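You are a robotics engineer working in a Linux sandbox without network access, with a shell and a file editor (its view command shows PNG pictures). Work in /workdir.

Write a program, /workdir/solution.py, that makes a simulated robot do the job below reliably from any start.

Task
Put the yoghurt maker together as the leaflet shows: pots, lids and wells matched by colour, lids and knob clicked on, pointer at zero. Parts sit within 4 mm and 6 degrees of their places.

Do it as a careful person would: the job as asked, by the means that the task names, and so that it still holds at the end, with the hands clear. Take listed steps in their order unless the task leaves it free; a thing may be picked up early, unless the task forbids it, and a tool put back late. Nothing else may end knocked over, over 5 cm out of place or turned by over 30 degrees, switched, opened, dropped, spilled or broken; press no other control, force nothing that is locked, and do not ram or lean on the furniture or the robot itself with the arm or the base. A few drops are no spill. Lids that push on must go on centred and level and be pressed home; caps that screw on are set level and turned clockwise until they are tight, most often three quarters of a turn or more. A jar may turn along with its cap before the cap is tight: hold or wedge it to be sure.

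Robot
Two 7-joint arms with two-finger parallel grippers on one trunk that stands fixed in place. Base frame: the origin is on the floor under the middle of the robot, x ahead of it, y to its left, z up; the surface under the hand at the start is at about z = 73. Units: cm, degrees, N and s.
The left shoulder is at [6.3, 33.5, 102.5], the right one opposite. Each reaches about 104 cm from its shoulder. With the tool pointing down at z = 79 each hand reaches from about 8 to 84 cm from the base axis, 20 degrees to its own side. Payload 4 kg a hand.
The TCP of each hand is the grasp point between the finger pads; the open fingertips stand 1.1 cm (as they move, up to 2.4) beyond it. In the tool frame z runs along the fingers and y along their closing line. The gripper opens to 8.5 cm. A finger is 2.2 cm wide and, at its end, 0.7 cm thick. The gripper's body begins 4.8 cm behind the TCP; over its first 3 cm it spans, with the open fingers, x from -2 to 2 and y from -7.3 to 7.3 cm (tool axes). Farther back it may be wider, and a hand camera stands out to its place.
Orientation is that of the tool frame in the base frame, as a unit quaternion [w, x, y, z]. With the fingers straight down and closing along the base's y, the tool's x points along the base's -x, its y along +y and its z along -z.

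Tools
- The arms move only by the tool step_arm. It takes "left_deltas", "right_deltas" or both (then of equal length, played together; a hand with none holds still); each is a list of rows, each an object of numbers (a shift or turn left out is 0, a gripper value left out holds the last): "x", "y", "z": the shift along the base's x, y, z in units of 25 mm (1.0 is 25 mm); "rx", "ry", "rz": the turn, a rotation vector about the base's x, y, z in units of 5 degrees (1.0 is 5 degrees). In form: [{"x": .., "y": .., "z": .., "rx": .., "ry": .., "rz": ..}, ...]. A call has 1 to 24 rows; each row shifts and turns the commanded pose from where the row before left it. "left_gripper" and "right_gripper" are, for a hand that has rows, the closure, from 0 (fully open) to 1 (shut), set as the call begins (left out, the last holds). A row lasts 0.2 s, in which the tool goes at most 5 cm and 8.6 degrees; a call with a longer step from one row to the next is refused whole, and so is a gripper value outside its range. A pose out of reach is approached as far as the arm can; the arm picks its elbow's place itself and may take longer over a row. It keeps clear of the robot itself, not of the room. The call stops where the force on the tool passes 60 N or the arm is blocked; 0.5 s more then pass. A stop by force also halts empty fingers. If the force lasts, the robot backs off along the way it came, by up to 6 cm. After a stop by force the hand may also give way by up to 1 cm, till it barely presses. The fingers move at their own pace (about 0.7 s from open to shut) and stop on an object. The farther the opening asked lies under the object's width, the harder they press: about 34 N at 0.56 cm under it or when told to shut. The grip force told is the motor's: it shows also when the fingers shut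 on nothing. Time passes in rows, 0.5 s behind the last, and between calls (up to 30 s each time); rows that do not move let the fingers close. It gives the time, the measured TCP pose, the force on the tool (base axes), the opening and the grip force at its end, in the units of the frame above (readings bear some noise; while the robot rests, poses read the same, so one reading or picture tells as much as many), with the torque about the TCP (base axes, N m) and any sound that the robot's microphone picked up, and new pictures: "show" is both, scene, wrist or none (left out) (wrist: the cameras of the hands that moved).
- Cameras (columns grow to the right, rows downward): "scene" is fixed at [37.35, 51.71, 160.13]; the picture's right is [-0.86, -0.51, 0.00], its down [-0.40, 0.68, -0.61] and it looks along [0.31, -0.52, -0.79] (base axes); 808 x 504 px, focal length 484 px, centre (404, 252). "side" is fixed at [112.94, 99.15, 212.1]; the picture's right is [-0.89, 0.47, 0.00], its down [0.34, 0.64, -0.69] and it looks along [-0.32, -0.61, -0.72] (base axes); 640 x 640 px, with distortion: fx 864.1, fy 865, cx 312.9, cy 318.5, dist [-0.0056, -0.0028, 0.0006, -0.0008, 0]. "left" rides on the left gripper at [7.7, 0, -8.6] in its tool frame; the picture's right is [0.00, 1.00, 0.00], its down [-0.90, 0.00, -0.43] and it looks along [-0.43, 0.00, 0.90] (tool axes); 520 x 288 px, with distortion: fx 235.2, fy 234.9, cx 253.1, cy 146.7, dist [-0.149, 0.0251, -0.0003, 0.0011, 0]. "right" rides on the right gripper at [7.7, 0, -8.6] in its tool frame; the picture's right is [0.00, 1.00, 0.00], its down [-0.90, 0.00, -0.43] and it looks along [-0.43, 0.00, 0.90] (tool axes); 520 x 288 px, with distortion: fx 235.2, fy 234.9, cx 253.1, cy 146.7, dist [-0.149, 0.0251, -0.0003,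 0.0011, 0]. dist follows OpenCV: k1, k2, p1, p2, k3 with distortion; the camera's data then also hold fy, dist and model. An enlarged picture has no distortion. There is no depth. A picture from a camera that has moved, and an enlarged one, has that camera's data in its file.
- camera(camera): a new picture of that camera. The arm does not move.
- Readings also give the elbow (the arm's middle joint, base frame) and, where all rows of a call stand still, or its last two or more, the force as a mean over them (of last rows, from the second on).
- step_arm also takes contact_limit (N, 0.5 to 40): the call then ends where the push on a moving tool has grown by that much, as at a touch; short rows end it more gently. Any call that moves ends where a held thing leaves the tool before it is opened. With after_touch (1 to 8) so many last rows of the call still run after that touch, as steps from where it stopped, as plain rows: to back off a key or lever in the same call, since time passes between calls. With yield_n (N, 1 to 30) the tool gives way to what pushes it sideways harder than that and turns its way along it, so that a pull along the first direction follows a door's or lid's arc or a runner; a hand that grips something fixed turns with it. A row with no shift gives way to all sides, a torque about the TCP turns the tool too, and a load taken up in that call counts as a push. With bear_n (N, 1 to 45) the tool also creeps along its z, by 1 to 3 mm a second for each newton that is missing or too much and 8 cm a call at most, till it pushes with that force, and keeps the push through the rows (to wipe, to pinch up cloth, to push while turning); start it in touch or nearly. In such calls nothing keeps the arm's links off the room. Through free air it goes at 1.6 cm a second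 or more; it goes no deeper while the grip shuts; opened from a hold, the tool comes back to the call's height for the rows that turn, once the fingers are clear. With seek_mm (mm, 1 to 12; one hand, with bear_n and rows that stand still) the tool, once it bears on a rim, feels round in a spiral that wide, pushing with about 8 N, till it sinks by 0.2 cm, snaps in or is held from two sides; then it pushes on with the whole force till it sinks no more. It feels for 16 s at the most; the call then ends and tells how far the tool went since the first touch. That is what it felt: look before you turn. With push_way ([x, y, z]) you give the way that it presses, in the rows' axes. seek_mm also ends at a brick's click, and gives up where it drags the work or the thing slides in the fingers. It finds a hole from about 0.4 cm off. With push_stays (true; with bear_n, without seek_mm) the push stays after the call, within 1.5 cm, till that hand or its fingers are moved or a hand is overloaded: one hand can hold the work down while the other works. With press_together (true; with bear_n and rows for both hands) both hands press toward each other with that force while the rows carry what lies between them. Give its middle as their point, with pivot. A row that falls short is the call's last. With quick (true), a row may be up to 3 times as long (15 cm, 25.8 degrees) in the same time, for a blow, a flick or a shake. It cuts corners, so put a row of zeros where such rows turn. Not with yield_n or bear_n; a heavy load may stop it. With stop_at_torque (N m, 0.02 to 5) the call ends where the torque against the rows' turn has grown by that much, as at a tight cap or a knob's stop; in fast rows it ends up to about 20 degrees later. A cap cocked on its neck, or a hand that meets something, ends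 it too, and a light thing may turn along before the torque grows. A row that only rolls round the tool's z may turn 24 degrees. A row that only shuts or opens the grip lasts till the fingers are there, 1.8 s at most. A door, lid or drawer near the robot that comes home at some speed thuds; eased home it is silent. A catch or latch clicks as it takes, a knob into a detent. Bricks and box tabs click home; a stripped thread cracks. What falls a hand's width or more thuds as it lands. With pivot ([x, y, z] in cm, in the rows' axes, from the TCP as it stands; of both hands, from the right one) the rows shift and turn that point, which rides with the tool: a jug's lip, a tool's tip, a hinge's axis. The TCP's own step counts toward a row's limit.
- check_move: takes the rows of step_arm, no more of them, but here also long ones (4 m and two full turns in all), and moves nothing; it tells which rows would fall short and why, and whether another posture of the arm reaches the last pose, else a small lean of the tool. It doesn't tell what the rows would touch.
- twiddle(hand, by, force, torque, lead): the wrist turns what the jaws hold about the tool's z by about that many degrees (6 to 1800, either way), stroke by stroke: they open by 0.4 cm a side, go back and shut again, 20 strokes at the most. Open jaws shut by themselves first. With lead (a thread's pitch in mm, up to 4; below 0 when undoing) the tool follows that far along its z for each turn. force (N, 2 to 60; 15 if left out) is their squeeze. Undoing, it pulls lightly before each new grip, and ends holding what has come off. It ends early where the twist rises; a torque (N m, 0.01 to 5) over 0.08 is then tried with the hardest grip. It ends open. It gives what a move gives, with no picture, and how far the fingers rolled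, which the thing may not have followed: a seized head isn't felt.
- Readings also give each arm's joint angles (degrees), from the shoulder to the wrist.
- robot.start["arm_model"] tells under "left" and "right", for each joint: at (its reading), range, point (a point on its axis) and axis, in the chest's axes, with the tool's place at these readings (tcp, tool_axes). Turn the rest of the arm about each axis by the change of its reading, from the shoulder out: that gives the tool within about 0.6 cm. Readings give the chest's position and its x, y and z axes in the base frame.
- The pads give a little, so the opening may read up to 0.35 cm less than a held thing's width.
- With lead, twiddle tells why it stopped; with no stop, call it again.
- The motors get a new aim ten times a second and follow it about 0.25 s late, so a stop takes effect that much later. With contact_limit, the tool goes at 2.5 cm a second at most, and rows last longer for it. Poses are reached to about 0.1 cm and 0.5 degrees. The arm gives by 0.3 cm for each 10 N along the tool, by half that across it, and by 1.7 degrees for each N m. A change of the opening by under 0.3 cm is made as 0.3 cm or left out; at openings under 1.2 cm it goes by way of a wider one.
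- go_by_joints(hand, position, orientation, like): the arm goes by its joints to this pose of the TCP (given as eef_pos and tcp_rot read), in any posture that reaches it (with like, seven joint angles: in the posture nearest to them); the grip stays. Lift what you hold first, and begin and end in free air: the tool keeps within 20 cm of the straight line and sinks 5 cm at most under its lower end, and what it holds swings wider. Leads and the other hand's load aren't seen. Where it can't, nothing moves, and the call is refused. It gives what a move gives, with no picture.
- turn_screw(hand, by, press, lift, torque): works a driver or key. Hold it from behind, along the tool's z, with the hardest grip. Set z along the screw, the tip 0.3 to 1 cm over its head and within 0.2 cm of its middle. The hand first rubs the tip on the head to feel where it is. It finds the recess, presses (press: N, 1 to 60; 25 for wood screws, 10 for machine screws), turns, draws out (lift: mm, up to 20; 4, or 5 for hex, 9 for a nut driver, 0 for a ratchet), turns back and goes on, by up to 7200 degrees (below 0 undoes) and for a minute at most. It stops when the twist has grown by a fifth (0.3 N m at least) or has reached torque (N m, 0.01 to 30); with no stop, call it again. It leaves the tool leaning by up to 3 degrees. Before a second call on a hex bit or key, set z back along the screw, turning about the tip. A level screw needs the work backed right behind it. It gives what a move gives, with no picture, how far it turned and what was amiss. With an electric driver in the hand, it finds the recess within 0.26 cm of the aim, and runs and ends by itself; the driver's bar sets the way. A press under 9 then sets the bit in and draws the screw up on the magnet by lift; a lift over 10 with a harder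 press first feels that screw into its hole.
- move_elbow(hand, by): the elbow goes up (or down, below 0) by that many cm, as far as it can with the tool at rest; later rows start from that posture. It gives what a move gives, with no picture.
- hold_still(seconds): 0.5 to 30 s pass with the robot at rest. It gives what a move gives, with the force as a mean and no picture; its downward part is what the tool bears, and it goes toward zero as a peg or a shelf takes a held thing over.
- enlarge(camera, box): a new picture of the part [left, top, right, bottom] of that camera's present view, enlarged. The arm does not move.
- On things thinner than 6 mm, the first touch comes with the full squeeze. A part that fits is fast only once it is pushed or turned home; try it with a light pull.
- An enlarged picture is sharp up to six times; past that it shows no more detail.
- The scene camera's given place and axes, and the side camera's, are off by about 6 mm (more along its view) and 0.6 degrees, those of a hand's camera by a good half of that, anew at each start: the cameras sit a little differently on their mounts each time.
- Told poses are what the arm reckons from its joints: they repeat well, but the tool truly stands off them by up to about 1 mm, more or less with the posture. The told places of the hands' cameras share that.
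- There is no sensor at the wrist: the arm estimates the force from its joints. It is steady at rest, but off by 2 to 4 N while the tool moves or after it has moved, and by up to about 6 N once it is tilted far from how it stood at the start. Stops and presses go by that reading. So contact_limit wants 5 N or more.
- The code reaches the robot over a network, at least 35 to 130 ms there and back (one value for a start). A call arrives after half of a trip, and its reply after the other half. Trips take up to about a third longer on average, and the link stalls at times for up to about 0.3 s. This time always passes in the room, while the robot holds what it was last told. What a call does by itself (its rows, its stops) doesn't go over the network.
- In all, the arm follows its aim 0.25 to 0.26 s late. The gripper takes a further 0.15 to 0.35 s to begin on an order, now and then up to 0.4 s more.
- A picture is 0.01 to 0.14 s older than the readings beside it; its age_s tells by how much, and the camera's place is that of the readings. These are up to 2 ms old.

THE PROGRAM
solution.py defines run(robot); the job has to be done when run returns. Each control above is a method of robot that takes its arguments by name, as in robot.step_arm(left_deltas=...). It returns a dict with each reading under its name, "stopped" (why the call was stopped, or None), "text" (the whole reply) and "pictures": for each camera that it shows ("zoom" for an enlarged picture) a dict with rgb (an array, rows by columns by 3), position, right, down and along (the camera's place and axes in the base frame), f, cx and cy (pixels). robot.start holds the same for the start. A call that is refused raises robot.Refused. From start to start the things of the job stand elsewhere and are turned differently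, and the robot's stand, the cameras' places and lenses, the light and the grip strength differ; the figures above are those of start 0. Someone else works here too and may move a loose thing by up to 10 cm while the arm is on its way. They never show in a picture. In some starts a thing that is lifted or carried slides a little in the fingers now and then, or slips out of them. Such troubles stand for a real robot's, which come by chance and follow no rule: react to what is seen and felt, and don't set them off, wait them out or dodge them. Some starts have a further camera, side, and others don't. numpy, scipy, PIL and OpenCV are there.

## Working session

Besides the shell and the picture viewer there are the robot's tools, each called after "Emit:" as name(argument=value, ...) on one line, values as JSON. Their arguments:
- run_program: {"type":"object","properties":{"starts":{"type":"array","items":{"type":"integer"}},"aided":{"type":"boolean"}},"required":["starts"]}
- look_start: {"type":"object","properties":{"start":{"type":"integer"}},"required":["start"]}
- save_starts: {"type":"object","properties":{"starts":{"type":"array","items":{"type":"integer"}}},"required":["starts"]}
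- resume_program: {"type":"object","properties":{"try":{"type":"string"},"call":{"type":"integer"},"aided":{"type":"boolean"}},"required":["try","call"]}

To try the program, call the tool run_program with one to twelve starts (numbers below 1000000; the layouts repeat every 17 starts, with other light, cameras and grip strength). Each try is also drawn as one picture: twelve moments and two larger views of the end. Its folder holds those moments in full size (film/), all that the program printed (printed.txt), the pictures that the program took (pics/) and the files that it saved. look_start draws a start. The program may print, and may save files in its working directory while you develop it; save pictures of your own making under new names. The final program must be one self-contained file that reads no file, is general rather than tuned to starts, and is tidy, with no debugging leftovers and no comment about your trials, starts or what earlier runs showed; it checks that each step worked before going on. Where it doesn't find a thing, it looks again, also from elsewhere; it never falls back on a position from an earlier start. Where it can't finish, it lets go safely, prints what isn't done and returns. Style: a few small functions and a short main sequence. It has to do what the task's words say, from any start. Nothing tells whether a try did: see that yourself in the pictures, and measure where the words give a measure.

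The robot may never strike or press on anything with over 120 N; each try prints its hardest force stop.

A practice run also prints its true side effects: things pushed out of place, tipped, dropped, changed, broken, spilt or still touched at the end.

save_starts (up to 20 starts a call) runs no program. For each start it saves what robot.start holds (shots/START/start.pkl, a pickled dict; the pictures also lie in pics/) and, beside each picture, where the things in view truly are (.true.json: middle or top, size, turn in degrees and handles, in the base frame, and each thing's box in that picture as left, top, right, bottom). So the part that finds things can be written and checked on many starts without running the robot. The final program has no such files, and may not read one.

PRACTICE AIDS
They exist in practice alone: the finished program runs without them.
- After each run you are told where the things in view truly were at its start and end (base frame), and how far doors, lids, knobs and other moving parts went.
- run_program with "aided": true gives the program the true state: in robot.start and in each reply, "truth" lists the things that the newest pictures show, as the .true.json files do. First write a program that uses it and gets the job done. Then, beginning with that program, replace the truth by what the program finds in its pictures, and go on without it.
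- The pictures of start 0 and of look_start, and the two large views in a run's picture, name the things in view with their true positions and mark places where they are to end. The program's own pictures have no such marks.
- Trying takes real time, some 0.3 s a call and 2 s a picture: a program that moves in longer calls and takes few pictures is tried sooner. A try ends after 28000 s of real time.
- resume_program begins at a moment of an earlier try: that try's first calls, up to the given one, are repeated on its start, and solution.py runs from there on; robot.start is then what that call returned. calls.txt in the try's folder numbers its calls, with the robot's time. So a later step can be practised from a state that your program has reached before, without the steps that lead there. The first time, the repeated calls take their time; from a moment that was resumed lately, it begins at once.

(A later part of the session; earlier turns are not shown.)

```bash
cd /workdir; cat src/a_head.py src/d_arm.py src/z_debug.py
```

```text
"""Puts the yoghurt maker together: pots and lids row by row, then the timer knob, then the clear cover.

Lengths are cm and angles degrees. A pose is a 4 x 4 matrix in the robot's base frame. A part's own z runs from its
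foot to its top, and the knob's own x runs along its pointer. The maker's own frame lies in the middle of its tray.
"""
import collections
import contextlib
import itertools

import cv2
import numpy as np
from scipy import ndimage, spatial
from scipy.spatial.transform import Rotation

UP = np.array([0.0, 0.0, 1.0])
FLIP = np.diag([1.0, -1, -1, 1])
TABLE, BOARD, TRAY, CLEAR = 73.0, 74.5, 79.0, 86.5
# In the maker's own frame: its board, deck and tray as boxes, the table's near edge, the wall and the leaflet's foot.
BLOCKS = np.array([[(-19.9, -43, -20), (13.1, 43, BOARD - TRAY)], [(-14.1, -13.3, -20), (9.5, 13.3, -1.9)],
                   [(-8.2, -12, -20), (8.2, 12, 0)]])
EDGE, WALL, LEAFLET = -24.0, -63.0, (15.0, -11.0)
WELLS = {'green': (3.9, -8, 0), 'yellow': (3.9, 0, 0), 'red': (3.9, 8, 0),
         'purple': (-3.9, -8, 0), 'orange': (-3.9, 0, 0), 'blue': (-3.9, 8, 0)}
WELL_RIM, SHAFT = 3.15, (-11.5, -7.5, 0)
# The range of hues and the least saturation.
PAINTS = {'red': (-15, 17, .45), 'orange': (17, 34, .54), 'yellow': (35, 66, .4),
          'green': (66, 135, .27), 'blue': (195, 252, .24), 'purple': (258, 345, .22)}


class Setback(Exception):
    """A step didn't work out; the part is to be looked for and tried again."""


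# ---------------------------------------------------------------- geometry

def unit(v):
    return v / np.maximum(np.linalg.norm(v, axis=-1, keepdims=True), 1e-9)


def angle(a, b):
    return np.degrees(np.arccos(np.clip(np.sum(unit(a) * unit(b), -1), -1, 1)))


def heading(degrees):
    a = np.radians(degrees)
    return np.stack([np.cos(a), np.sin(a), 0 * a], -1)


def bearing(v):
    return np.degrees(np.arctan2(v[..., 1], v[..., 0]))


def wrap(degrees):
    return (degrees + 180) % 360 - 180


def turn(degrees):
    return Rotation.from_rotvec(degrees, degrees=True).as_matrix()


def swing(a, b):
    """The least rotation that takes direction a to direction b."""
    return turn(unit(np.cross(a, b) + [1e-8, 0, 0]) * angle(a, b))


def pose(position=(0, 0, 0), axes=np.eye(3)):
    T = np.eye(4)
    T[:3, :3], T[:3, 3] = axes, position
    return T


def apply(T, points):
    return points @ T[:3, :3].T + T[:3, 3]


def local(T, points):
    return (points - T[:3, 3]) @ T[:3, :3]


def raised(T, height):
    return pose(height * UP) @ T


def spin(degrees):
    return pose(axes=turn(degrees * UP))


def spins(step):
    return np.array([spin(degrees) for degrees in range(0, 360, step)])


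def lattice(*axes):
    return np.stack(np.meshgrid(*axes, indexing='ij'), -1).reshape(-1, len(axes))


def box_distance(points, box):
    beyond = np.abs(points - box.mean(0)) - (box[1] - box[0]) / 2
    return np.linalg.norm(np.maximum(beyond, 0), axis=-1)


def score(candidate):
    return candidate[0]


def finger_reach(width):
    """How far the fingertips stand beyond the TCP."""
    return np.interp(width, [3, 5.7, 7.5, 8.5], [2.4, 1.95, 1.5, 1.1])


def hand_boxes(width):
    """The hand as boxes (two opposite corners each) in the tool frame; the first six are the fingers."""
    tip, gap = finger_reach(width), width / 2
    finger = [((-1.1, gap, tip - .7), (1.1, gap + .7, tip)), ((-1.1, gap, tip - 4), (1.1, gap + 1.35, tip - .7)),
              ((-1.5, gap, -9.4), (1.5, gap + 3.2, tip - 4.2))]
    body = [((-2, -7, -9.4), (2, 7, -7)), ((-2, -4.3, -10), (2, 4.3, -4.8)), ((-3.6, -3.6, -32), (3.6, 3.6, -10)),
            ((-5.5, -1.5, -12), (-3, 1.5, -8.5)), ((3.5, -1.4, -12.5), (9.8, 1.4, -8.5)),
            ((3.5, -5, -16.6), (7.7, 5, -14))]
    return np.array([np.array(box) * [1, side, 1] for box in finger for side in (1, -1)] + body)


# ---------------------------------------------------------------- moving

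def frame(lean, yaw):
    """Tool axes with the fingers down and the camera toward yaw, then leant by a level vector of degrees."""
    return turn(np.cross(lean, UP)) @ turn(yaw * UP) @ FLIP[:3, :3]


def lean_and_yaw(T):
    lean = unit(T[:3, 2] * [1, 1, 0]) * angle(T[:3, 2], -UP)
    return lean, bearing(turn(np.cross(UP, lean)) @ T[:3, 0])


class Arm:
    """One arm with its camera; part is what it holds, and held is that part's pose in the tool frame."""

    def __init__(self, robot, name):
        self.robot, self.name = robot, name
        model = robot.start['arm_model'][name]
        joints = np.array([*model['point'], model['tcp']])
        self.shoulder = robot.start['chest position'] + joints[1]
        self.links = np.linalg.norm(np.diff(joints[1::2], axis=0), axis=1)
        self.roll_sign = np.sign(np.dot(model['axis'][6], joints[6] - joints[7]))
        self.home = pose((45, 1.25 * self.shoulder[1], 103), frame(0 * UP, 0))
        self.mount, self.white, self.part, self.held, self.clicked = np.eye(4), np.ones(3), None, None, False
        self.read(robot.start)
        self.first_pose, self.first_view = self.pose, View(self, robot.start['pictures'][name])

    def read(self, reply):
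        axes = Rotation.from_quat(np.roll(reply[self.name + '_tcp_rot'], -1)).as_matrix()
        self.pose, self.width = pose(reply[self.name + '_eef_pos'], axes), reply[self.name + '_grip_width']
        self.joints, self.elbow = reply[self.name + '_joint angles'], reply[self.name + '_elbow'] - self.shoulder
        heard = ' '.join(line for line in reply['text'].splitlines() if line.startswith('heard'))
        if 'snap' in heard or 'pop' in heard:
            self.clicked = heard.rfind('snap') > heard.rfind('pop')

    def step(self, rows=({},), **options):
        """One call of step_arm; gives why it stopped, or None."""
        reply = self.robot.step_arm(**{self.name + '_deltas': list(rows)}, **options)
        self.read(reply)
        if self.part and self.width < 2 * self.part.radius - .8:
            self.part.pose = self.part = None
            raise Setback('it slipped out of the fingers')
        return reply['stopped']

    def grip(self, opening):
        self.part = None
        self.step(**{self.name + '_gripper': float(np.clip(1 - opening / 8.5, 0, 1))})

    def press(self, force, rows=[{}] * 5, **options):
        self.step(rows, bear_n=force, push_way=[0, 0, -1], **options)

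    def wrist(self, tools):
        return tools[..., :3, 3] - self.links[2] * tools[..., :3, 2] - self.shoulder

    def rows_to(self, goal, stride=4.5):
        """The rows that go straight to the goal, rolling the way round that the last joint allows."""
        (lean, yaw), (goal_lean, goal_yaw) = lean_and_yaw(self.pose), lean_and_yaw(goal)
        now, neutral = bearing(self.wrist(self.pose)) + self.roll_sign * self.joints[6], bearing(self.wrist(goal))
        yaw, goal_yaw = now + wrap(yaw - now), neutral + wrap(goal_yaw - neutral)
        shift, swung = (goal - self.pose)[:3, 3], np.linalg.norm(goal_lean - lean) + abs(goal_yaw - yaw)
        count = 1 + int(max(np.linalg.norm(shift) / stride, swung / 8))
        path = list(map(frame, np.linspace(lean, goal_lean, count + 1), np.linspace(yaw, goal_yaw, count + 1)))
        turns = [Rotation.from_matrix(b @ a.T).as_rotvec(degrees=True) / 5 for a, b in zip(path, path[1:])]
        return [dict(zip(('x', 'y', 'z', 'rx', 'ry', 'rz'), np.r_[shift / count / 2.5, t].tolist())) for t in turns]

    def move(self, goal, stride=4.5, **options):
        """Goes straight to the goal; tells whether it was stopped."""
        rows = self.rows_to(goal, stride)
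        return any(self.step((rows + [{}])[first:first + 24], **options) for first in range(0, len(rows), 24))

    def miss(self, goal):
        """How far the tool is from the goal, with 6 degrees counting as 1 cm."""
        gap = np.linalg.inv(goal) @ self.pose
        return max(np.linalg.norm(gap[:3, 3]), np.degrees(Rotation.from_matrix(gap[:3, :3]).magnitude()) / 6)

    def settle(self, goal, within=.1):
        for _ in range(3):
            if self.miss(goal) > within and self.move(goal):
                raise Setback(f'the {self.name} arm was stopped')
        if self.miss(goal) > within + .5:
            raise Setback(f'the {self.name} arm fell short')

    def lower(self, goal, stride=.5):
        """Goes slowly to the goal; tells whether it touched something on the way."""
        return self.move(goal, stride, contact_limit=8)

    def aloft(self, T, margin=0):
        """The pose raised till the hand and its load pass over everything on the table."""
        lowest = apply(T, np.vstack([lattice(*box.T) for box in hand_boxes(0)]))[:, 2].min()
        if self.part:
            load = T @ self.held
            lowest = min(lowest, self.part.lowest(load[:3, 3], load[:3, 2]))
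        return raised(T, max(CLEAR + margin - lowest, 0))

    def rise(self, margin=0):
        if self.miss(self.aloft(self.pose, margin)) > .5:
            self.move(self.aloft(self.pose, margin), stride=2.5)

    def unwind(self):
        """Takes the empty hand home by the joints if the shoulder or the wrist has turned over."""
        swivel, lean, _, _, twist, bend, _ = self.joints
        if not self.part and (abs(swivel) > 125 or lean < -10 or abs(twist) > 110 or bend < 0):
            self.rise(8)
            quaternion = np.roll(Rotation.from_matrix(self.home[:3, :3]).as_quat(), 1)
            with contextlib.suppress(self.robot.Refused):
                self.read(self.robot.go_by_joints(hand=self.name, position=self.home[:3, 3].tolist(),
                                                  orientation=quaternion.tolist(), like=[0, 15, 0, 90, 0, 75, 0]))

    def travel(self, goal, within=np.inf):
        """Rises, then goes over everything to the place above the goal, in short legs that keep the elbow up."""
        self.rise()
        self.unwind()
        rows = self.rows_to(self.aloft(goal))
        for first in range(0, len(rows), 4):
            if self.step(rows[first:first + 4]):
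                raise Setback(f'the {self.name} arm was stopped')
            if abs(self.elbow @ unit(np.cross(UP, self.wrist(self.pose)))) > 6.5:
                self.read(self.robot.move_elbow(hand=self.name, by=20))
        self.settle(self.aloft(goal), within)

    def look(self, target=None, size=0):
        """A picture of the hand's camera; with a target, enlarged to this many cm around it."""
        if target is None:
            return View(self, self.robot.camera(camera=self.name)['pictures'][self.name])
        lens, target = self.first_view, apply(self.first_pose, local(self.pose, target))
        half = lens.picture['f'] * size / local(lens.pose, target)[2]
        limit = np.array(lens.picture['rgb'].shape[1::-1])
        centre = np.clip(lens.project(target), 0, limit)
        box = np.r_[np.maximum(centre - half, 0), np.minimum(centre + half, limit)]
        return View(self, self.robot.enlarge(camera=self.name, box=box.tolist())['pictures']['zoom'])

    def strain(self, tools, maker):
        """A cost for how awkward each tool pose is with the elbow up; infinite where the arm can't take it."""
        wrist, (upper, fore, _), (_, y, z) = self.wrist(tools), self.links, tools[:, :3, :3].transpose(2, 0, 1)
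        near, way = np.linalg.norm(wrist, axis=1, keepdims=True), unit(wrist)
        far = np.maximum(near[:, 0], np.linalg.norm(wrist + np.maximum(CLEAR + 4 - tools[:, 2, 3:], 0) * UP, axis=1))
        along = (upper ** 2 - fore ** 2 + near ** 2) / (2 * near)
        elbow = way * along + unit(UP - way * way[:, 2:]) * np.sqrt(np.maximum(upper ** 2 - along ** 2, 0))
        forearm, outward = wrist - elbow, np.sum(elbow * unit(wrist * [1, 1, 0]), 1)
        dip, lean = 90 - angle(z, np.cross(np.cross(UP, wrist), forearm)), angle(z, -UP)
        elbow_room, wrist_room = local(maker, self.shoulder + np.array([elbow, wrist]))[..., 1] - WALL
        hand, other_hand = np.array([tools[:, :2, 3], (self.shoulder + wrist)[:, :2]]), self.home[:2, 3] * [1, -1]
        excess = np.array([  # each is 0 where it begins to matter and 1 at its limit
            (far - upper - fore + 13) / 11.5,  # the arm stretched out
            (42 - near[:, 0]) / 12,  # the arm folded up
            (10 - outward) / 10,  # the elbow behind the shoulder
            (angle(forearm, z) - 90) / 24,  # the wrist bent
            (40 - dip) / 25,  # the wrist about to flip over
            angle(np.cross(z, forearm), y) / 155,  # the last joint rolled
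            (22 - hand[1, :, 0]) / 10,  # the wrist near the trunk
            (25 - elbow_room) / 14, (18 - wrist_room) / 12,  # either near the wall
            (32 - np.linalg.norm(hand - other_hand, axis=2).min(0)) / 12])  # near the other hand
        cost = 5 * np.sum(np.maximum(excess, 0) ** 3, 0) + (lean / 25) ** 2
        return np.where((excess.max(0) < 1) & (lean < 62), cost, np.inf)




# ======================= dev logging =======================
import pickle as _pk, time as _time, traceback as _tb
_L = dict(views=[], events=[], truth=[], out=[], tag='start', clock=0, ncall=0, T={})
_NAMES = {'pot': 'yoghurt pot', 'lid': 'pot lid', 'knob': 'timer knob', 'cover': 'clear cover'}
_print = print
_DROP = 0
_STOP = None
_RNG = np.random.default_rng()
def _say(*a):
    _L['out'].append(f"[{_L['ncall']:3d} {_L['clock']:5.0f}] " + ' '.join(str(x) for x in a))
def print(*a):
    _say('PRINT', *a); (_DROP and 'again' in a[0]) or _print(*a); _L['n'] = _L.get('n', 0) + 1
    if _DROP and 'bench' in _L:
        b = _L['bench']; p = next((p for p in b.parts if not p.done), None)
        if p and b.doubt >= 4:
            _say('GIVEUP', p.name, [t for t in _L['truth'] if t['name'] == _NAMES[type(p).__name__.lower()]][:0]); raise RuntimeError('gave up')
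    elif _L['n'] > (4 if _STOP else 9): raise RuntimeError('too many')
def _r(v, n=2): return np.round(np.asarray(v, float), n).tolist()
def _err(part, T):
    c = T[:3, 3] - (4.4 * T[:3, 2] if isinstance(part, Cover) else 0)
    ts = [t for t in _L['truth'] if t['name'] == _NAMES[type(part).__name__.lower()]]
    if not ts: return f'at {_r(c,1)} tilt {angle(T[:3,2],UP):.0f}'
    t = min(ts, key=lambda t: np.linalg.norm(c - t['centre']))
    s = f"at {_r(c,1)} err {_r(c - t['centre'])} tilt {angle(T[:3,2],UP):.1f}/{t['tilt']}"
    if isinstance(part, Knob): s += f" yawerr {wrap(bearing(T[:3,0]) - t['yaw'] - 180):.1f}"
    if isinstance(part, Cover): s += f" yawerr {wrap(2 * (bearing(T[:3,1]) - t['yaw'])) / 2:.1f}"
    return s
class _Robot:
    def __init__(s, robot): s._r, s.start, s.Refused = robot, robot.start, robot.Refused
    def __getattr__(s, name):
        f = getattr(s._r, name)
        def call(**k):
            _L['ncall'] += 1
            if name == 'step_arm' and _DROP and _L['tag'][0] == 'seat' and _L.get('drop') is not None and 'contact_limit' not in k and 'bear_n' not in k:
                h = 'left' if 'left_deltas' in k else 'right'; rows = k[h + '_deltas']
                if _L['drop'] < len(rows):
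                    n = _L['drop']; _L['drop'] = None
                    if n: f(**{h + '_deltas': rows[:n]})
                    r = f(**{h + "_deltas": rows[n:n + 2], h + "_gripper": .1}); _say('DROP', _L['tag'][1], r[h + '_eef_pos'], r['text'].count('thud'))
                    k = {h + '_deltas': [{}], h + '_gripper': 1.0}
                else: _L['drop'] -= len(rows)
            r = f(**k); _L['clock'] = r.get('clock', _L['clock'])
            if r.get('pictures') and 'truth' in r: _L['truth'] = r['truth']
            if name in ('move_elbow', 'go_by_joints'): _L.setdefault('moves', []).append(f"{_L['ncall']} {name} {k['hand']} {r[k['hand'] + '_joint angles']}")
            if name == 'step_arm':
                h = 'left' if 'left_deltas' in k else 'right'
                heard = [l for l in r['text'].splitlines() if l.startswith('heard') or 'since the first touch' in l]
                _L.setdefault('moves', []).append(f"{_L['ncall']} {_L['clock']:.0f} {_L['tag']} {h} {r[h + '_eef_pos']} J {r[h + '_joint angles']} n {len(k[h + '_deltas'])}")
                if r['stopped'] or heard or 'bear_n' in k:
                    _say('     ', h, {a: b for a, b in k.items() if a in ('bear_n', 'contact_limit', 'seek_mm')}, r[h + '_eef_pos'], 'w', r[h + '_grip_width'], 'F', _r(r[h + '_contact_force'], 0), heard, (r['stopped'] or '').split(': ')[-1][:40])
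            return r
        return call
_look = Arm.look
def _look2(self, target=None, size=0):
    v = _look(self, target, size)
    _L['views'].append(dict(v.picture, tag=_L['tag'], hand=self.name, P=self.pose[:3, 3], R=self.pose[:3, :3], w=self.width, truth=_L['truth'], mount=self.mount, white=self.white, target=target, call=_L['ncall'], held=self.held if self.part else None,
                            poses={p.name: p.pose for p in _L['bench'].parts}, maker=_L['bench'].maker))
    return v
Arm.look = _look2
_binit = Bench.__init__
def _binit2(self, robot):
    _binit(self, robot); _L['bench'] = self
Bench.__init__ = _binit2
def _wrapm(cls, name):
    f = getattr(cls, name)
    def g(self, *a):
        r = f(self, *a); _L['best'] = max(_L.get('best', 0), r[0]); return r
    setattr(cls, name, g)
_wrapm(Part, 'refine'); _wrapm(Cover, 'refine')
def _wrapf(cls):
    f = cls.fit_edges
    def g(self, T, *a):
        r = f(self, T, *a)
        if _L['tag'][0] == 'pick': _L['best'] = r[0]; _L['shift'] = _r((r[1] - T)[:2, 3])
        return r
    cls.fit_edges = g
_wrapf(Part); _wrapf(Pot)
def _wrap(name, after):
    f = globals()[name]
    def g(*a):
        part = next((x for x in a if isinstance(x, Part)), None) or next((x.part for x in a if isinstance(x, Arm)), None)
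        old = _L['tag']; _L['tag'] = (name, part.name if part else None); _L['best'] = 0; t = _time.process_time()
        arm = next((x for x in a if isinstance(x, Arm)), None); before = arm.held if arm else None
        if name == 'seat': _L['drop'] = int(_RNG.integers(2, 5)) if _RNG.uniform() < _DROP * (2 if part.name in ("knob", "cover") else 1) and not _L['bench'].doubt else None
        try: r = f(*a)
        except Exception as e:
            _say(name, part.name if part else '', 'RAISED', repr(e), f"best {_L['best']:.2f}"); raise
        finally: _L['tag'] = old
        _say(name, part.name if part else '', after(part, arm, before, r), f"best {_L['best']:.2f} cpu {_time.process_time() - t:.1f}")
        return r
    globals()[name] = g
_wrap('learn_maker', lambda p, a, b, r: f"maker {_r(_L['bench'].maker[:3,3])} yaw {bearing(_L['bench'].maker[:3,0]):.2f} mounts {[_r(x.mount[:3,3]) for x in _L['bench'].arms]}")
_wrap('survey', lambda p, a, b, r: '; '.join(f"{q.name} {None if q.pose is None else (_r(q.pose[:3,3],1), round(float(angle(q.pose[:3,2],UP))))}" for q in _L['bench'].parts if not q.done) + f" maker {_r(_L['bench'].maker[:3,3])}")
_wrap('inspect', lambda p, a, b, r: _err(p, p.pose) + f" seat {_r(p.pose[:3,3] - _L['bench'].seats(p)[0][:3,3]) if np.linalg.norm(p.pose[:3,3] - _L['bench'].seats(p)[0][:3,3]) < 3 else ''}")
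_wrap('pick', lambda p, a, b, r: _err(p, p.pose) + f" w {a.width} shift {_L.get('shift')}")
for _n in ('seat', 'set_aside', 'press_home', 'dial'): _wrap(_n, lambda p, a, b, r: f"{_r(p.pose[:3,3] - _L['bench'].seats(p)[0][:3,3])} clicked {p.clicked}")
_wrap('drag', lambda p, a, b, r: '')
_pg = Bench.plan_grip
def _pg2(self, part, goal):
    t = _time.process_time(); arm, tool, direct = _pg(self, part, goal); lean, yaw = lean_and_yaw(tool)
    _say('plan', part.name, arm.name, 'direct' if direct else 'ASIDE', 'lean', _r(lean[:2], 0), 'yaw', round(float(yaw)), f'cpu {_time.process_time() - t:.1f}')
    return arm, tool, direct
Bench.plan_grip = _pg2
_adv = advance
def advance(bench, part):
    _adv(bench, part)
    if part.done and part.name == _STOP: raise RuntimeError('stop')
_run = run
def run(robot):
    if 'right' not in robot.start.get('pictures', {}):
        robot.start['pictures'] = {h: robot.camera(camera=h)['pictures'][h] for h in ('left', 'right')}
    try: _run(_Robot(robot))
    except Exception: _say(_tb.format_exc()); _print(_tb.format_exc()[-100:])
    finally:
        open('log.txt', 'w').write('\n'.join(_L['out']) + '\n')
        open('moves.txt', 'w').write('\n'.join(_L.get('moves', [])) + '\n')
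        for v in _L['views']: v['rgb'] = cv2.imencode('.png', v['rgb'])[1]
        _pk.dump(_L['views'], open('views.pkl', 'wb'))
```

```bash
cd /workdir; cat src/b_see.py src/c_parts.py
```

```text
# ---------------------------------------------------------------- seeing

# What a fit may change: each row is a shift and a turn in the thing's own axes.
FREE = np.eye(6)
FLAT, AXIAL, SHIFTS, TURNS = FREE[[0, 1, 5]], FREE[:5], FREE[:3], FREE[3:]
GRID = lattice(np.arange(20, 95, .5), np.arange(-75, 75, .5), [0]).reshape(150, 300, 3)


def likeness(rgb, paint):
    """How much each pixel looks like the paint; 'any' keeps all three colours, for edges of any kind."""
    hue, saturation, value = cv2.split(cv2.cvtColor(rgb, cv2.COLOR_RGB2HSV))
    if paint in PAINTS:
        first, last, least = PAINTS[paint]
        glare = np.clip((value - .8) / .15, 0, 1)  # overexposure yellows and pales a colour
        inside = (last - first) / 2 - np.abs(wrap(hue - 7 * glare - (first + last) / 2))
        return np.clip(.5 + inside / 4, 0, 1) * np.clip(.5 + (saturation * (1 + .4 * glare) - least) / .14, 0, 1)
    if paint == 'slate':
        blueness = (rgb[..., 2] - rgb[..., :2].max(2)) / (value + .1)
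        return np.clip([.4 + 8 * blueness, (.55 - saturation) * 10, (.85 - value) * 5], 0, 1).prod(0)
    gain = max(5, 1.8 / (rgb.mean() + .02))
    return {'white': gain * rgb.min(2), 'dark': 1 - rgb.min(2), 'any': gain * rgb}[paint]


class View:
    """A picture of a hand camera, with the place that it was taken from."""

    def __init__(self, arm, picture):
        self.arm, self.picture, self.maps = arm, picture, {}
        axes = np.stack([picture[key] for key in ('right', 'down', 'along')], 1)
        self.told = pose(picture['position'], Rotation.from_matrix(axes).as_matrix())
        fingers = np.zeros(picture['rgb'].shape[:2], np.uint8)
        for box in hand_boxes(arm.width)[:6]:
            corners = self.project(apply(arm.pose, lattice(*box.T)))
            cv2.fillConvexPoly(fingers, cv2.convexHull(np.clip(corners, -5000, 5000).astype(np.int32)), 1)
        self.hidden = cv2.dilate(fingers, np.ones((7, 7))) > 0

    @property
    def pose(self):
        return self.told @ self.arm.mount

    def project(self, points):
        p, seen = self.picture, local(self.pose, points)
        x, y = np.moveaxis(seen[..., :2] / np.maximum(seen[..., 2:], .1), -1, 0)
        k1, k2, p1, p2, k3 = p.get('dist', np.zeros(5))
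        r2 = x * x + y * y
        scale = 1 + r2 * (k1 + r2 * (k2 + r2 * k3))
        x, y = x * scale + 2 * p1 * x * y + p2 * (r2 + 2 * x * x), y * scale + p1 * (r2 + 2 * y * y) + 2 * p2 * x * y
        return np.stack([p['f'] * x + p['cx'], p.get('fy', p['f']) * y + p['cy']], -1) - .5

    def sample(self, paint, points):
        """The likeness to the paint at these points; nan where they are out of sight."""
        key = (paint, *self.arm.white)
        if key not in self.maps:
            rgb = cv2.GaussianBlur((self.picture['rgb'] / 255 / self.arm.white).astype(np.float32), (0, 0), .7)
            self.maps[key] = likeness(rgb, paint).astype(np.float32)
            self.maps[key][self.hidden] = np.nan
        shape = points.shape[:-1] + self.maps[key].shape[2:]
        if not len(points):
            return np.zeros(shape)
        at = self.project(points).astype(np.float32).reshape(len(points), -1, 2)
        return cv2.remap(self.maps[key], at, None, cv2.INTER_LINEAR, borderValue=(np.nan,) * 3).reshape(shape)


def mean_seen(values, axis=0, doubt=.5):
    return np.nansum(values, axis) / (np.isfinite(values).sum(axis) + doubt)


def pixel_size(views, T):
    return np.median([np.linalg.norm(view.pose[:3, 3] - T[:3, 3]) / view.picture['f'] for view in views])


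def overhead(views, paint, z):
    """The paint as if seen from above on a plane at this height."""
    return mean_seen(np.array([view.sample(paint, GRID + z * UP) for view in views]))


def across(T, eye, points, tangents, outward):
    """Outline points given in a thing's own frame, and their outward normals as seen from the eye."""
    normals = unit(np.cross(tangents, points - local(T, eye)))
    return apply(T, points), normals * np.sign(np.sum(normals * outward, 1))[:, None] @ T[:3, :3].T


def rings(radius, centres):
    """The outline of level rings, as a function of the pose and the eye; a radius below 0 makes it face inward."""
    radial = np.tile(heading(np.arange(0, 360, 15.0)), (len(centres), 1))
    points = np.repeat(centres, 24, 0) + radius * radial
    return lambda T, eye: across(T, eye, points, np.cross(UP, radial), radial)


def find_edges(view, paint, points, normals, reach):
    """Looks across the expected outline; gives the points in sight, how far off the edge lies and how clear it is."""
    offsets = np.linspace(-1.5, 1.5, 31) * reach
    profile = view.sample(paint, points[:, None] + offsets[:, None] * normals[:, None])
    step = np.array([1, 2, 3, 3, 2, 0, -2, -3, -3, -2, -1]) / 11
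    drop = ndimage.correlate1d(profile, step, axis=1, mode='nearest')
    drop = np.linalg.norm(drop, axis=2) if drop.ndim > 2 else drop
    seen, drop = np.isfinite(drop[:, 15]), np.nan_to_num(drop)
    best = 5 + np.argmax((drop * (1 - .4 * (offsets / reach) ** 2))[:, 5:-5], 1)
    before, peak, after = (drop[np.arange(len(best)), best + k] for k in (-1, 0, 1))
    shift = np.clip((after - before) / np.maximum(4 * peak - 2 * before - 2 * after, 1e-6), -.5, .5)
    return points[seen], normals[seen], (offsets[best] + shift * reach / 10)[seen], np.clip(peak, 0, 1)[seen]


def nudge(T, step):
    """The pose shifted and turned (by radians) in its own axes."""
    return T @ pose(step[:3], Rotation.from_rotvec(step[3:]).as_matrix())


def slopes(T, points, normals):
    normals = normals @ T[:3, :3]
    return np.hstack([normals, np.cross(local(T, points), normals)])


def basis_in(T, shifts, turns=()):
    """A basis for fit from directions in the base frame."""
    return np.array([[*way @ T[:3, :3], 0, 0, 0] for way in shifts] + [[0, 0, 0, *way @ T[:3, :3]] for way in turns])


def fit(T, outline, paint, views, reaches, basis, calibrate=False):
    """Moves a pose within the basis till its outline lies on the pictures' edges; gives the match (0 to 1) and it."""
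    for reach in reaches:
        found = []
        for view in views:
            points, normals, offset, clear = find_edges(view, paint, *outline(T, view.pose[:3, 3]), reach)
            rows = np.hstack([slopes(T, points, normals) @ basis.T, -calibrate * slopes(view.pose, points, normals)])
            found.append((rows, offset, clear))
        rows, offset, clear = map(np.concatenate, zip(*found))
        if len(rows) < 12:
            return 0.0, T
        step = np.zeros(rows.shape[1])
        for scale in (1, .5, .3, .3):
            weighted = rows.T * (clear / (1 + ((offset - rows @ step) / (scale * reach)) ** 2)) ** 2
            step = np.linalg.solve(weighted @ rows + .1 * np.eye(len(step)), weighted @ offset)
        T = nudge(T, step[:-6] @ basis)
        views[0].arm.mount = nudge(views[0].arm.mount, step[-6:])
    return float(np.mean(clear * (np.abs(offset - rows @ step) < reach / 2))), T


def fit_wells(maker, views, calibrate=False):
    outline = rings(WELL_RIM, list(WELLS.values()))
    return fit(maker, outline, 'dark', views, (1, .8, .6, .4, .3, .2, .2, .2), FLAT, calibrate)


def find_maker(views):
    """Searches the pictures for the six coloured wells; gives the maker's pose."""
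    ring = np.abs(np.hypot(*np.mgrid[-9:10, -9:10]) / 2 - 2.75) < .5
    kernel = ring / ring.sum() - ~ring / (~ring).sum()
    ringed = {paint: np.maximum(cv2.filter2D(overhead(views, paint, TRAY), -1, kernel), 0) ** .5 for paint in WELLS}
    best = (0, 0, 0)
    for yaw in range(-180, 180, 4):
        match = np.mean([np.roll(ringed[paint], np.round(-2 * turn(yaw * UP) @ well)[:2].astype(int), (0, 1))
                         for paint, well in WELLS.items()], 0)
        best = max(best, (match.max(), match.argmax(), yaw))
    if best[0] < .2:
        raise Setback('the maker is not in sight')
    return fit_wells(pose(GRID.reshape(-1, 3)[best[1]] + TRAY * UP) @ spin(best[2]), views)[1]


def calibrate(arm, maker, views):
    """Learns from the tray how the arm's camera sits and tints; gives the maker's pose."""
    match, maker = fit_wells(maker, views, calibrate=True)
    if match < .06:
        arm.mount = np.eye(4)
        raise Setback('the wells are not clearly seen')
    blank = apply(maker, lattice([-.5, 0, .5], np.arange(-10, 10.1, .5), [0]))
    colours = np.vstack([cv2.remap(view.picture['rgb'], view.project(blank).astype(np.float32)[None], None, 1)[0]
                         for view in views])
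    colours = colours[(colours.min(1) > 60) & (colours.max(1) < 250)]
    if len(colours) > 30:
        arm.white = np.median(colours / colours.mean(1, keepdims=True), 0)
    return maker


# ---------------------------------------------------------------- the parts

class Part:
    """A round part: pose is where it was last seen, seat is its place in the maker's frame."""
    radius = half = foot = bevel = shoulder = 0  # half its height, and how far under its middle it stands
    symmetry, snaps, hollow = 15, False, False
    vividness = .5  # how much its paint counts beside its edges when it is looked for
    leeway, slack = .55, .9  # how far aside it may be seen when seated, and how far above its seat it may be felt

    def __init__(self, paint, seat, under=None):
        self.paint, self.seat, self.under, self.opening = paint, seat, under, 2 * self.radius + 1.4
        self.name = (paint + ' ') * (paint in PAINTS) + type(self).__name__.lower()
        self.pose, self.misses, self.clicked, self.done = None, [], False, False

    def lose(self, reason):
        """Notes that the part isn't where it was thought to be."""
        self.misses.append(self.pose[:3, 3])
        self.pose = None
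        raise Setback(reason)

    def lowest(self, centre, axis):
        return centre[..., 2] - self.half * np.abs(axis[..., 2]) - self.radius * np.hypot(axis[..., 0], axis[..., 1])

    def distance(self, points):
        """How far the points are from the part and from the room under it."""
        points = local(self.pose, np.maximum(points, [-np.inf, -np.inf, self.pose[2, 3]]))
        aside, along = np.hypot(points[..., 0], points[..., 1]) - self.radius, np.abs(points[..., 2]) - self.half
        return np.hypot(np.maximum(aside, 0), np.maximum(along, 0))

    def clashes(self, T, other):
        """Whether this pose would put the part into the room that the other one takes."""
        if other.pose is None or other is self.under:
            return False
        x, y, z = (T - other.pose)[:3, 3]
        return np.hypot(x, y) < .7 * (self.radius + other.radius) and abs(z) < .9 * (self.half + other.half)

    def grip(self, slant):
        """The tool's pose in the part's frame, with the fingers closing along y and slanting from the part's axis."""
        axes = turn([0, slant, 0]) @ FLIP[:3, :3]
        sin, end = np.sin(np.radians(slant)), 1 if abs(slant) < 100 else -1
        if self.hollow:
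            level, aside, beyond = 1.4, 0, 1.8
        elif abs(sin) > .8:
            level, aside, beyond = 0, 0, 1.0
        else:
            aside, beyond = np.clip(1.4 * sin, -.7, .7), 0
            level = .3 - self.half + (1.1 - abs(aside)) * abs(sin)
        return pose(end * level * UP - axes @ [end * aside, 0, finger_reach(2 * self.radius) - beyond], axes)

    def outline(self, T, eye, painted=False):
        """The edges that the eye sees, or only those where the paint ends."""
        radial, spot = heading(np.arange(0, 360, 7.5)), local(T, eye)
        near, pieces = radial @ spot > self.radius, []
        for end in (1, -1):
            facing, mouth = end * spot[2] > self.half, painted and self.hollow and end > 0
            arc = radial[near if mouth or not facing else ~near | (not painted)]
            points = arc * (self.radius - self.bevel) + end * self.half * UP
            pieces.append((points, np.cross(UP, arc), 0 * arc + UP if mouth else arc))
        if self.hollow and not painted:
            arc = radial[near]
            pieces.append((arc * (self.radius - self.bevel / 2) + self.shoulder * UP, np.cross(UP, arc), arc))
        if near.any():
            aside = np.degrees(np.arccos(self.radius / np.hypot(*spot[:2])))
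            levels = np.tile(np.linspace(-.85, .85, int(5 * self.half)) * self.half, 2)[:, None]
            sides = np.repeat(heading(bearing(spot) + np.array([aside, -aside])), len(levels) // 2, 0)
            radii = self.radius - self.bevel * (levels > self.shoulder)
            pieces.append((sides * radii + levels * UP, 0 * sides + UP, sides))
        return across(T, eye, *map(np.vstack, zip(*pieces)))

    def overlap(self, centres, axes, views):
        """For each centre and axis: how well the part's painted shape covers that paint in the pictures, 0 to 1."""
        window = lattice(*[np.linspace(-1.7, 1.7, 16) * self.radius] * 2, [0])
        both, either = np.zeros((len(centres), len(axes))), 20
        for view in views:
            facing = swing(UP, view.pose[:3, 3] - centres.mean(0))
            paint = view.sample(self.paint, centres[:, None] + window @ facing.T)
            tilted = axes @ facing
            way, cos = heading(bearing(tilted)), tilted[:, 2:]
            along, aside, end = way @ window.T, np.cross(UP, way) @ window.T, self.half * np.sqrt(np.abs(1 - cos ** 2))
            bulge = np.sqrt(np.maximum(self.radius ** 2 - aside ** 2, 0))
            shape = (bulge > 0) & (np.abs(along) < end + np.abs(cos) * bulge)
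            if self.hollow:
                shape &= np.abs(along - end) > cos * bulge
            shape, seen, paint = shape.T.astype(np.float32), np.isfinite(paint), np.nan_to_num(paint)
            both, either = both + paint @ shape, either + paint @ (1 - shape) + seen @ shape
        return both / either

    def fit_edges(self, T, views, basis):
        reaches = np.maximum([.5, .4, .3, .25, .2, .15, .15], 2.5 * pixel_size(views, T))
        return fit(T, self.outline, 'any', views, reaches, basis)

    def polish(self, T, views, basis=AXIAL):
        """Fits the outline to edges of any kind; gives a score (0 to 1) that weighs the paint too, and the pose."""
        match, T = self.fit_edges(T, views, basis)
        return match * self.overlap(T[None, :3, 3], T[None, :3, 2], views).item() ** self.vividness, T

    def refine(self, T, views):
        """Draws a rough pose to the paint, then polishes it."""
        _, T = fit(T, lambda T, eye: self.outline(T, eye, True), self.paint, views,
                   np.array([.4, .3, .25, .2]) * self.radius, AXIAL if self.paint in PAINTS else SHIFTS)
        return self.polish(T, views)

    def search(self, views, region):
        """The poses in which the part may lie within this region of the grid, each with its score."""
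        seen = overhead(views, self.paint, BOARD + self.half)
        patch = ndimage.gaussian_filter(seen, 1.2 * self.radius) - ndimage.gaussian_filter(seen, 4 * self.radius)
        peaks = (patch == ndimage.maximum_filter(patch, 9)) & (patch > .02) & region
        return self.search_near(views, GRID[peaks][np.argsort(-patch[peaks])[:6]])

    def search_near(self, views, spots):
        around = heading(np.arange(0, 360, 30))
        axes = unit(np.vstack([UP, -UP, around, around[::2] + 2 * UP, around[1::2] + .8 * UP]))
        shifts, guesses = lattice(*[np.linspace(-1, 1, 7) * self.radius] * 2, np.arange(TABLE + .7, 84, .75)), []
        for spot in spots:
            centres = spot * [1, 1, 0] + shifts
            near = [view for view in views if np.isfinite(view.sample(self.paint, centres[::20])).any()]
            scores = self.overlap(centres, axes, near) * (self.lowest(centres[:, None], axes) > TABLE - .5)
            for rank, axis in enumerate([0, *np.argsort(-scores.max(0))[:6]] if near else []):
                T = pose(centres[scores[:, axis].argmax()], swing(UP, axes[axis]))
                guesses.append((scores[:, axis].max() - .04 * rank, T, near))
        return [self.refine(T, near) for _, T, near in sorted(guesses, key=score, reverse=True)[:8]]

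    def measure(self, views):
        """The score and the exact pose from close pictures of the place where the part was seen."""
        polished = [self.polish(self.pose, views, basis) for basis in (SHIFTS, AXIAL)]
        match, T = max(*polished, self.refine(self.pose, views), key=score)
        match, T = max([(match + .03, T), *self.search_near(views, [self.pose[:3, 3]])], key=score)
        if self.hollow:
            match, T = max((match, T), self.refine(T @ FLIP, views), key=score)
        elif T[2, 2] < 0:
            T = T @ FLIP
        if angle(T[:3, 2], UP) < 10:
            T = self.polish(pose(T[:3, 3], swing(T[:3, 2], UP) @ T[:3, :3]), views, SHIFTS)[1]
            for level in (TABLE, BOARD):
                if -.95 < T[2, 3] - self.foot - level < .4:
                    T[2, 3] = level + self.foot
        return match, T


class Pot(Part):
    radius, half, foot, bevel, shoulder, hollow = 2.63, 3.4, 3.4, .23, 2.15, True

    def fit_edges(self, T, views, basis):
        """Where the mouth is in sight, the inner edge of its white rim is the surest guide."""
        found = [super().fit_edges(T, views, basis)]
        if pixel_size(views, T) < .08 and all(angle(local(T, view.pose[:3, 3]), UP) < 55 for view in views):
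            rim = rings(-2.21, [self.half * UP])
            found.append(fit(T, rim, 'white', views, (1, .7, .5, .3, .2, .15, .15), basis))
        return max(found, key=score)


class Cap(Part):
    """A flat part that clicks on; only its faces tell which way up it is."""
    snaps = True

    def measure(self, views):
        match, T = super().measure(views)
        return match, max(self.face(T, views), self.face(T @ FLIP, views), key=score)[1]


class Lid(Cap):
    radius, half, foot, slack, vividness = 2.85, .7, .7, .55, 1

    def face(self, T, views):
        """How clearly the hollow shows at the foot, and the pose."""
        views = [view for view in views if angle(local(T, view.pose[:3, 3]), -UP) < 76]
        if not views:
            return .1, T
        spokes = heading(np.arange(0, 360, 10.0))[:, None] * np.linspace(1.2, 2.55, 14)[:, None] - self.half * UP
        light = np.array([view.sample('any', apply(T, spokes)).sum(-1) for view in views])
        steps = np.nan_to_num(np.abs(light[..., 2:] - light[..., :-2]) / mean_seen(light, None))
        return np.median(steps.max(-1)), T


class Knob(Cap):
    radius, half, foot, slack, symmetry = 1.5, .9, .9, .4, 360

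    def face(self, T, views):
        """How clearly the white pointer shows on the top, and the pose spun till its x runs along the pointer."""
        def light(T, points):
            return np.array([view.sample('white', apply(T, points + (self.half + .05) * UP)) / 5 for view in views])

        views = [view for view in views if angle(local(T, view.pose[:3, 3]), UP) < 76]
        if not views:
            return .13, T
        along, aside = np.linspace(.35, 1.15, 9), np.linspace(-.45, .45, 31)
        spokes = mean_seen(light(T, heading(np.arange(0, 360, 3.0))[:, None] * along[:, None]), (0, 2), 1e-3)
        T = T @ spin(3 * ndimage.uniform_filter1d(spokes, 7, mode='wrap').argmax())
        bar = np.nan_to_num(light(T, lattice(along, aside, [0]))).reshape(-1, 9, 31)
        bar = np.maximum(bar - (np.median(bar, 2, keepdims=True) + bar.max(2, keepdims=True)) / 2, 1e-6)
        slope = np.polyfit(along, np.mean(bar @ aside / bar.sum(2), 0), 1)[0]
        return spokes.max() - np.median(spokes), T @ spin(np.degrees(np.arctan(slope)))


class Cover(Part):
    """The clear cover counts as its white handle, with the shell hanging under it."""
    radius, half, foot, symmetry, leeway = 1.6, .8, 9.6, 180, .3
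    shell = np.array([[-8.75, -12.65, -9.6], [8.75, 12.65, -1.1]])

    def lowest(self, centre, axis):
        return centre[..., 2] - self.foot - 1

    def distance(self, points):
        return np.minimum(super().distance(points), box_distance(local(self.pose, points), self.shell))

    def shell_outline(self, T, eye):
        corners = np.array([(1, 1), (-1, 1), (-1, -1), (1, -1)]) * (self.shell[1, :2] - .1)
        sides = np.roll(corners, -1, 0) - corners
        ring = (corners + np.linspace(.15, .85, 16)[:, None, None] * sides).reshape(-1, 2)
        points = np.vstack([np.c_[ring, np.full(64, z)] for z in self.shell[:, 2] - [.2, .65]])
        return across(T, eye, points, np.tile(np.c_[sides, np.zeros(4)], (32, 1)), points * [1, 1, 0])

    def refine(self, T, views):
        white, T = fit(T, rings(self.radius, [self.half * UP]), self.paint, views, (1, .8, .6, .4, .3), SHIFTS)
        match, T = self.fit_edges(T, views, SHIFTS)
        return np.sqrt(white * match), T

    def align(self, match, T, views):
        """Turns the pose about the handle till the shell's edges match; the score drops where they don't."""
        guesses = [fit(T @ spin(yaw), self.shell_outline, 'any', views, (.8, .4), FREE[5:]) for yaw in range(0, 180, 8)]
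        edges, T = max(guesses, key=score)
        return match * min(3.5 * edges, 1), fit(T, self.shell_outline, 'any', views, (.8, .6, .4, .3, .3), TURNS)[1]

    def search(self, views, region):
        """Looks for white discs that the pictures show in the same place."""
        radius, levels = np.hypot(*np.mgrid[-5:6, -5:6]) / 2, np.arange(TABLE + self.foot + .4, 91, .7)
        disc, ring, contrast = np.uint8(radius < 1.1), np.uint8(np.abs(radius - 2.4) < .3), []
        for z in levels:
            lights = [view.sample(self.paint, GRID + z * UP) for view in views]
            contrasts = [cv2.erode(np.nan_to_num(light, nan=9), disc) - cv2.dilate(np.nan_to_num(light), ring)
                         + 0 * light for light in lights]
            contrast.append(mean_seen(np.clip(contrasts, 0, .7), doubt=1.5) * region)
        contrast, centres = np.array(contrast), np.array([GRID + (z - self.half) * UP for z in levels])
        peaks = (contrast == ndimage.maximum_filter(contrast, (3, 7, 7))) & (contrast > .02)
        found = [self.refine(pose(centre), views) for centre in centres[peaks][np.argsort(-contrast[peaks])[:25]]]
        distinct = {tuple(T[:3, 3] // 4): (match, T) for match, T in sorted(found, key=score)}
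        return [self.align(match, T, views) for match, T in sorted(distinct.values(), key=score)[-6:]]

    def measure(self, views):
        match, T = self.align(*self.refine(self.pose, views), views)
        near = np.linalg.norm((GRID - self.pose[:3, 3])[..., :2], axis=-1) < 12
        match, T = max([(match + .05, T), *self.search(views, near)], key=score)
        if angle(T[:3, 2], UP) < 2.5:
            T = pose(T[:3, 3], swing(T[:3, 2], UP) @ T[:3, :3])
        return match, self.refine(T, views)[1]


def leaflet_order():
    parts = []
    for row in (list(WELLS)[:3], list(WELLS)[3:]):
        pots = [Pot(paint, pose(WELLS[paint] + 1.5 * UP)) for paint in row]
        parts += pots + [Lid(pot.paint, raised(pot.seat, 3), under=pot) for pot in pots]
    return parts + [Knob('slate', pose(SHAFT - .9 * UP) @ spin(90)), Cover('white', pose(7.7 * UP))]
```

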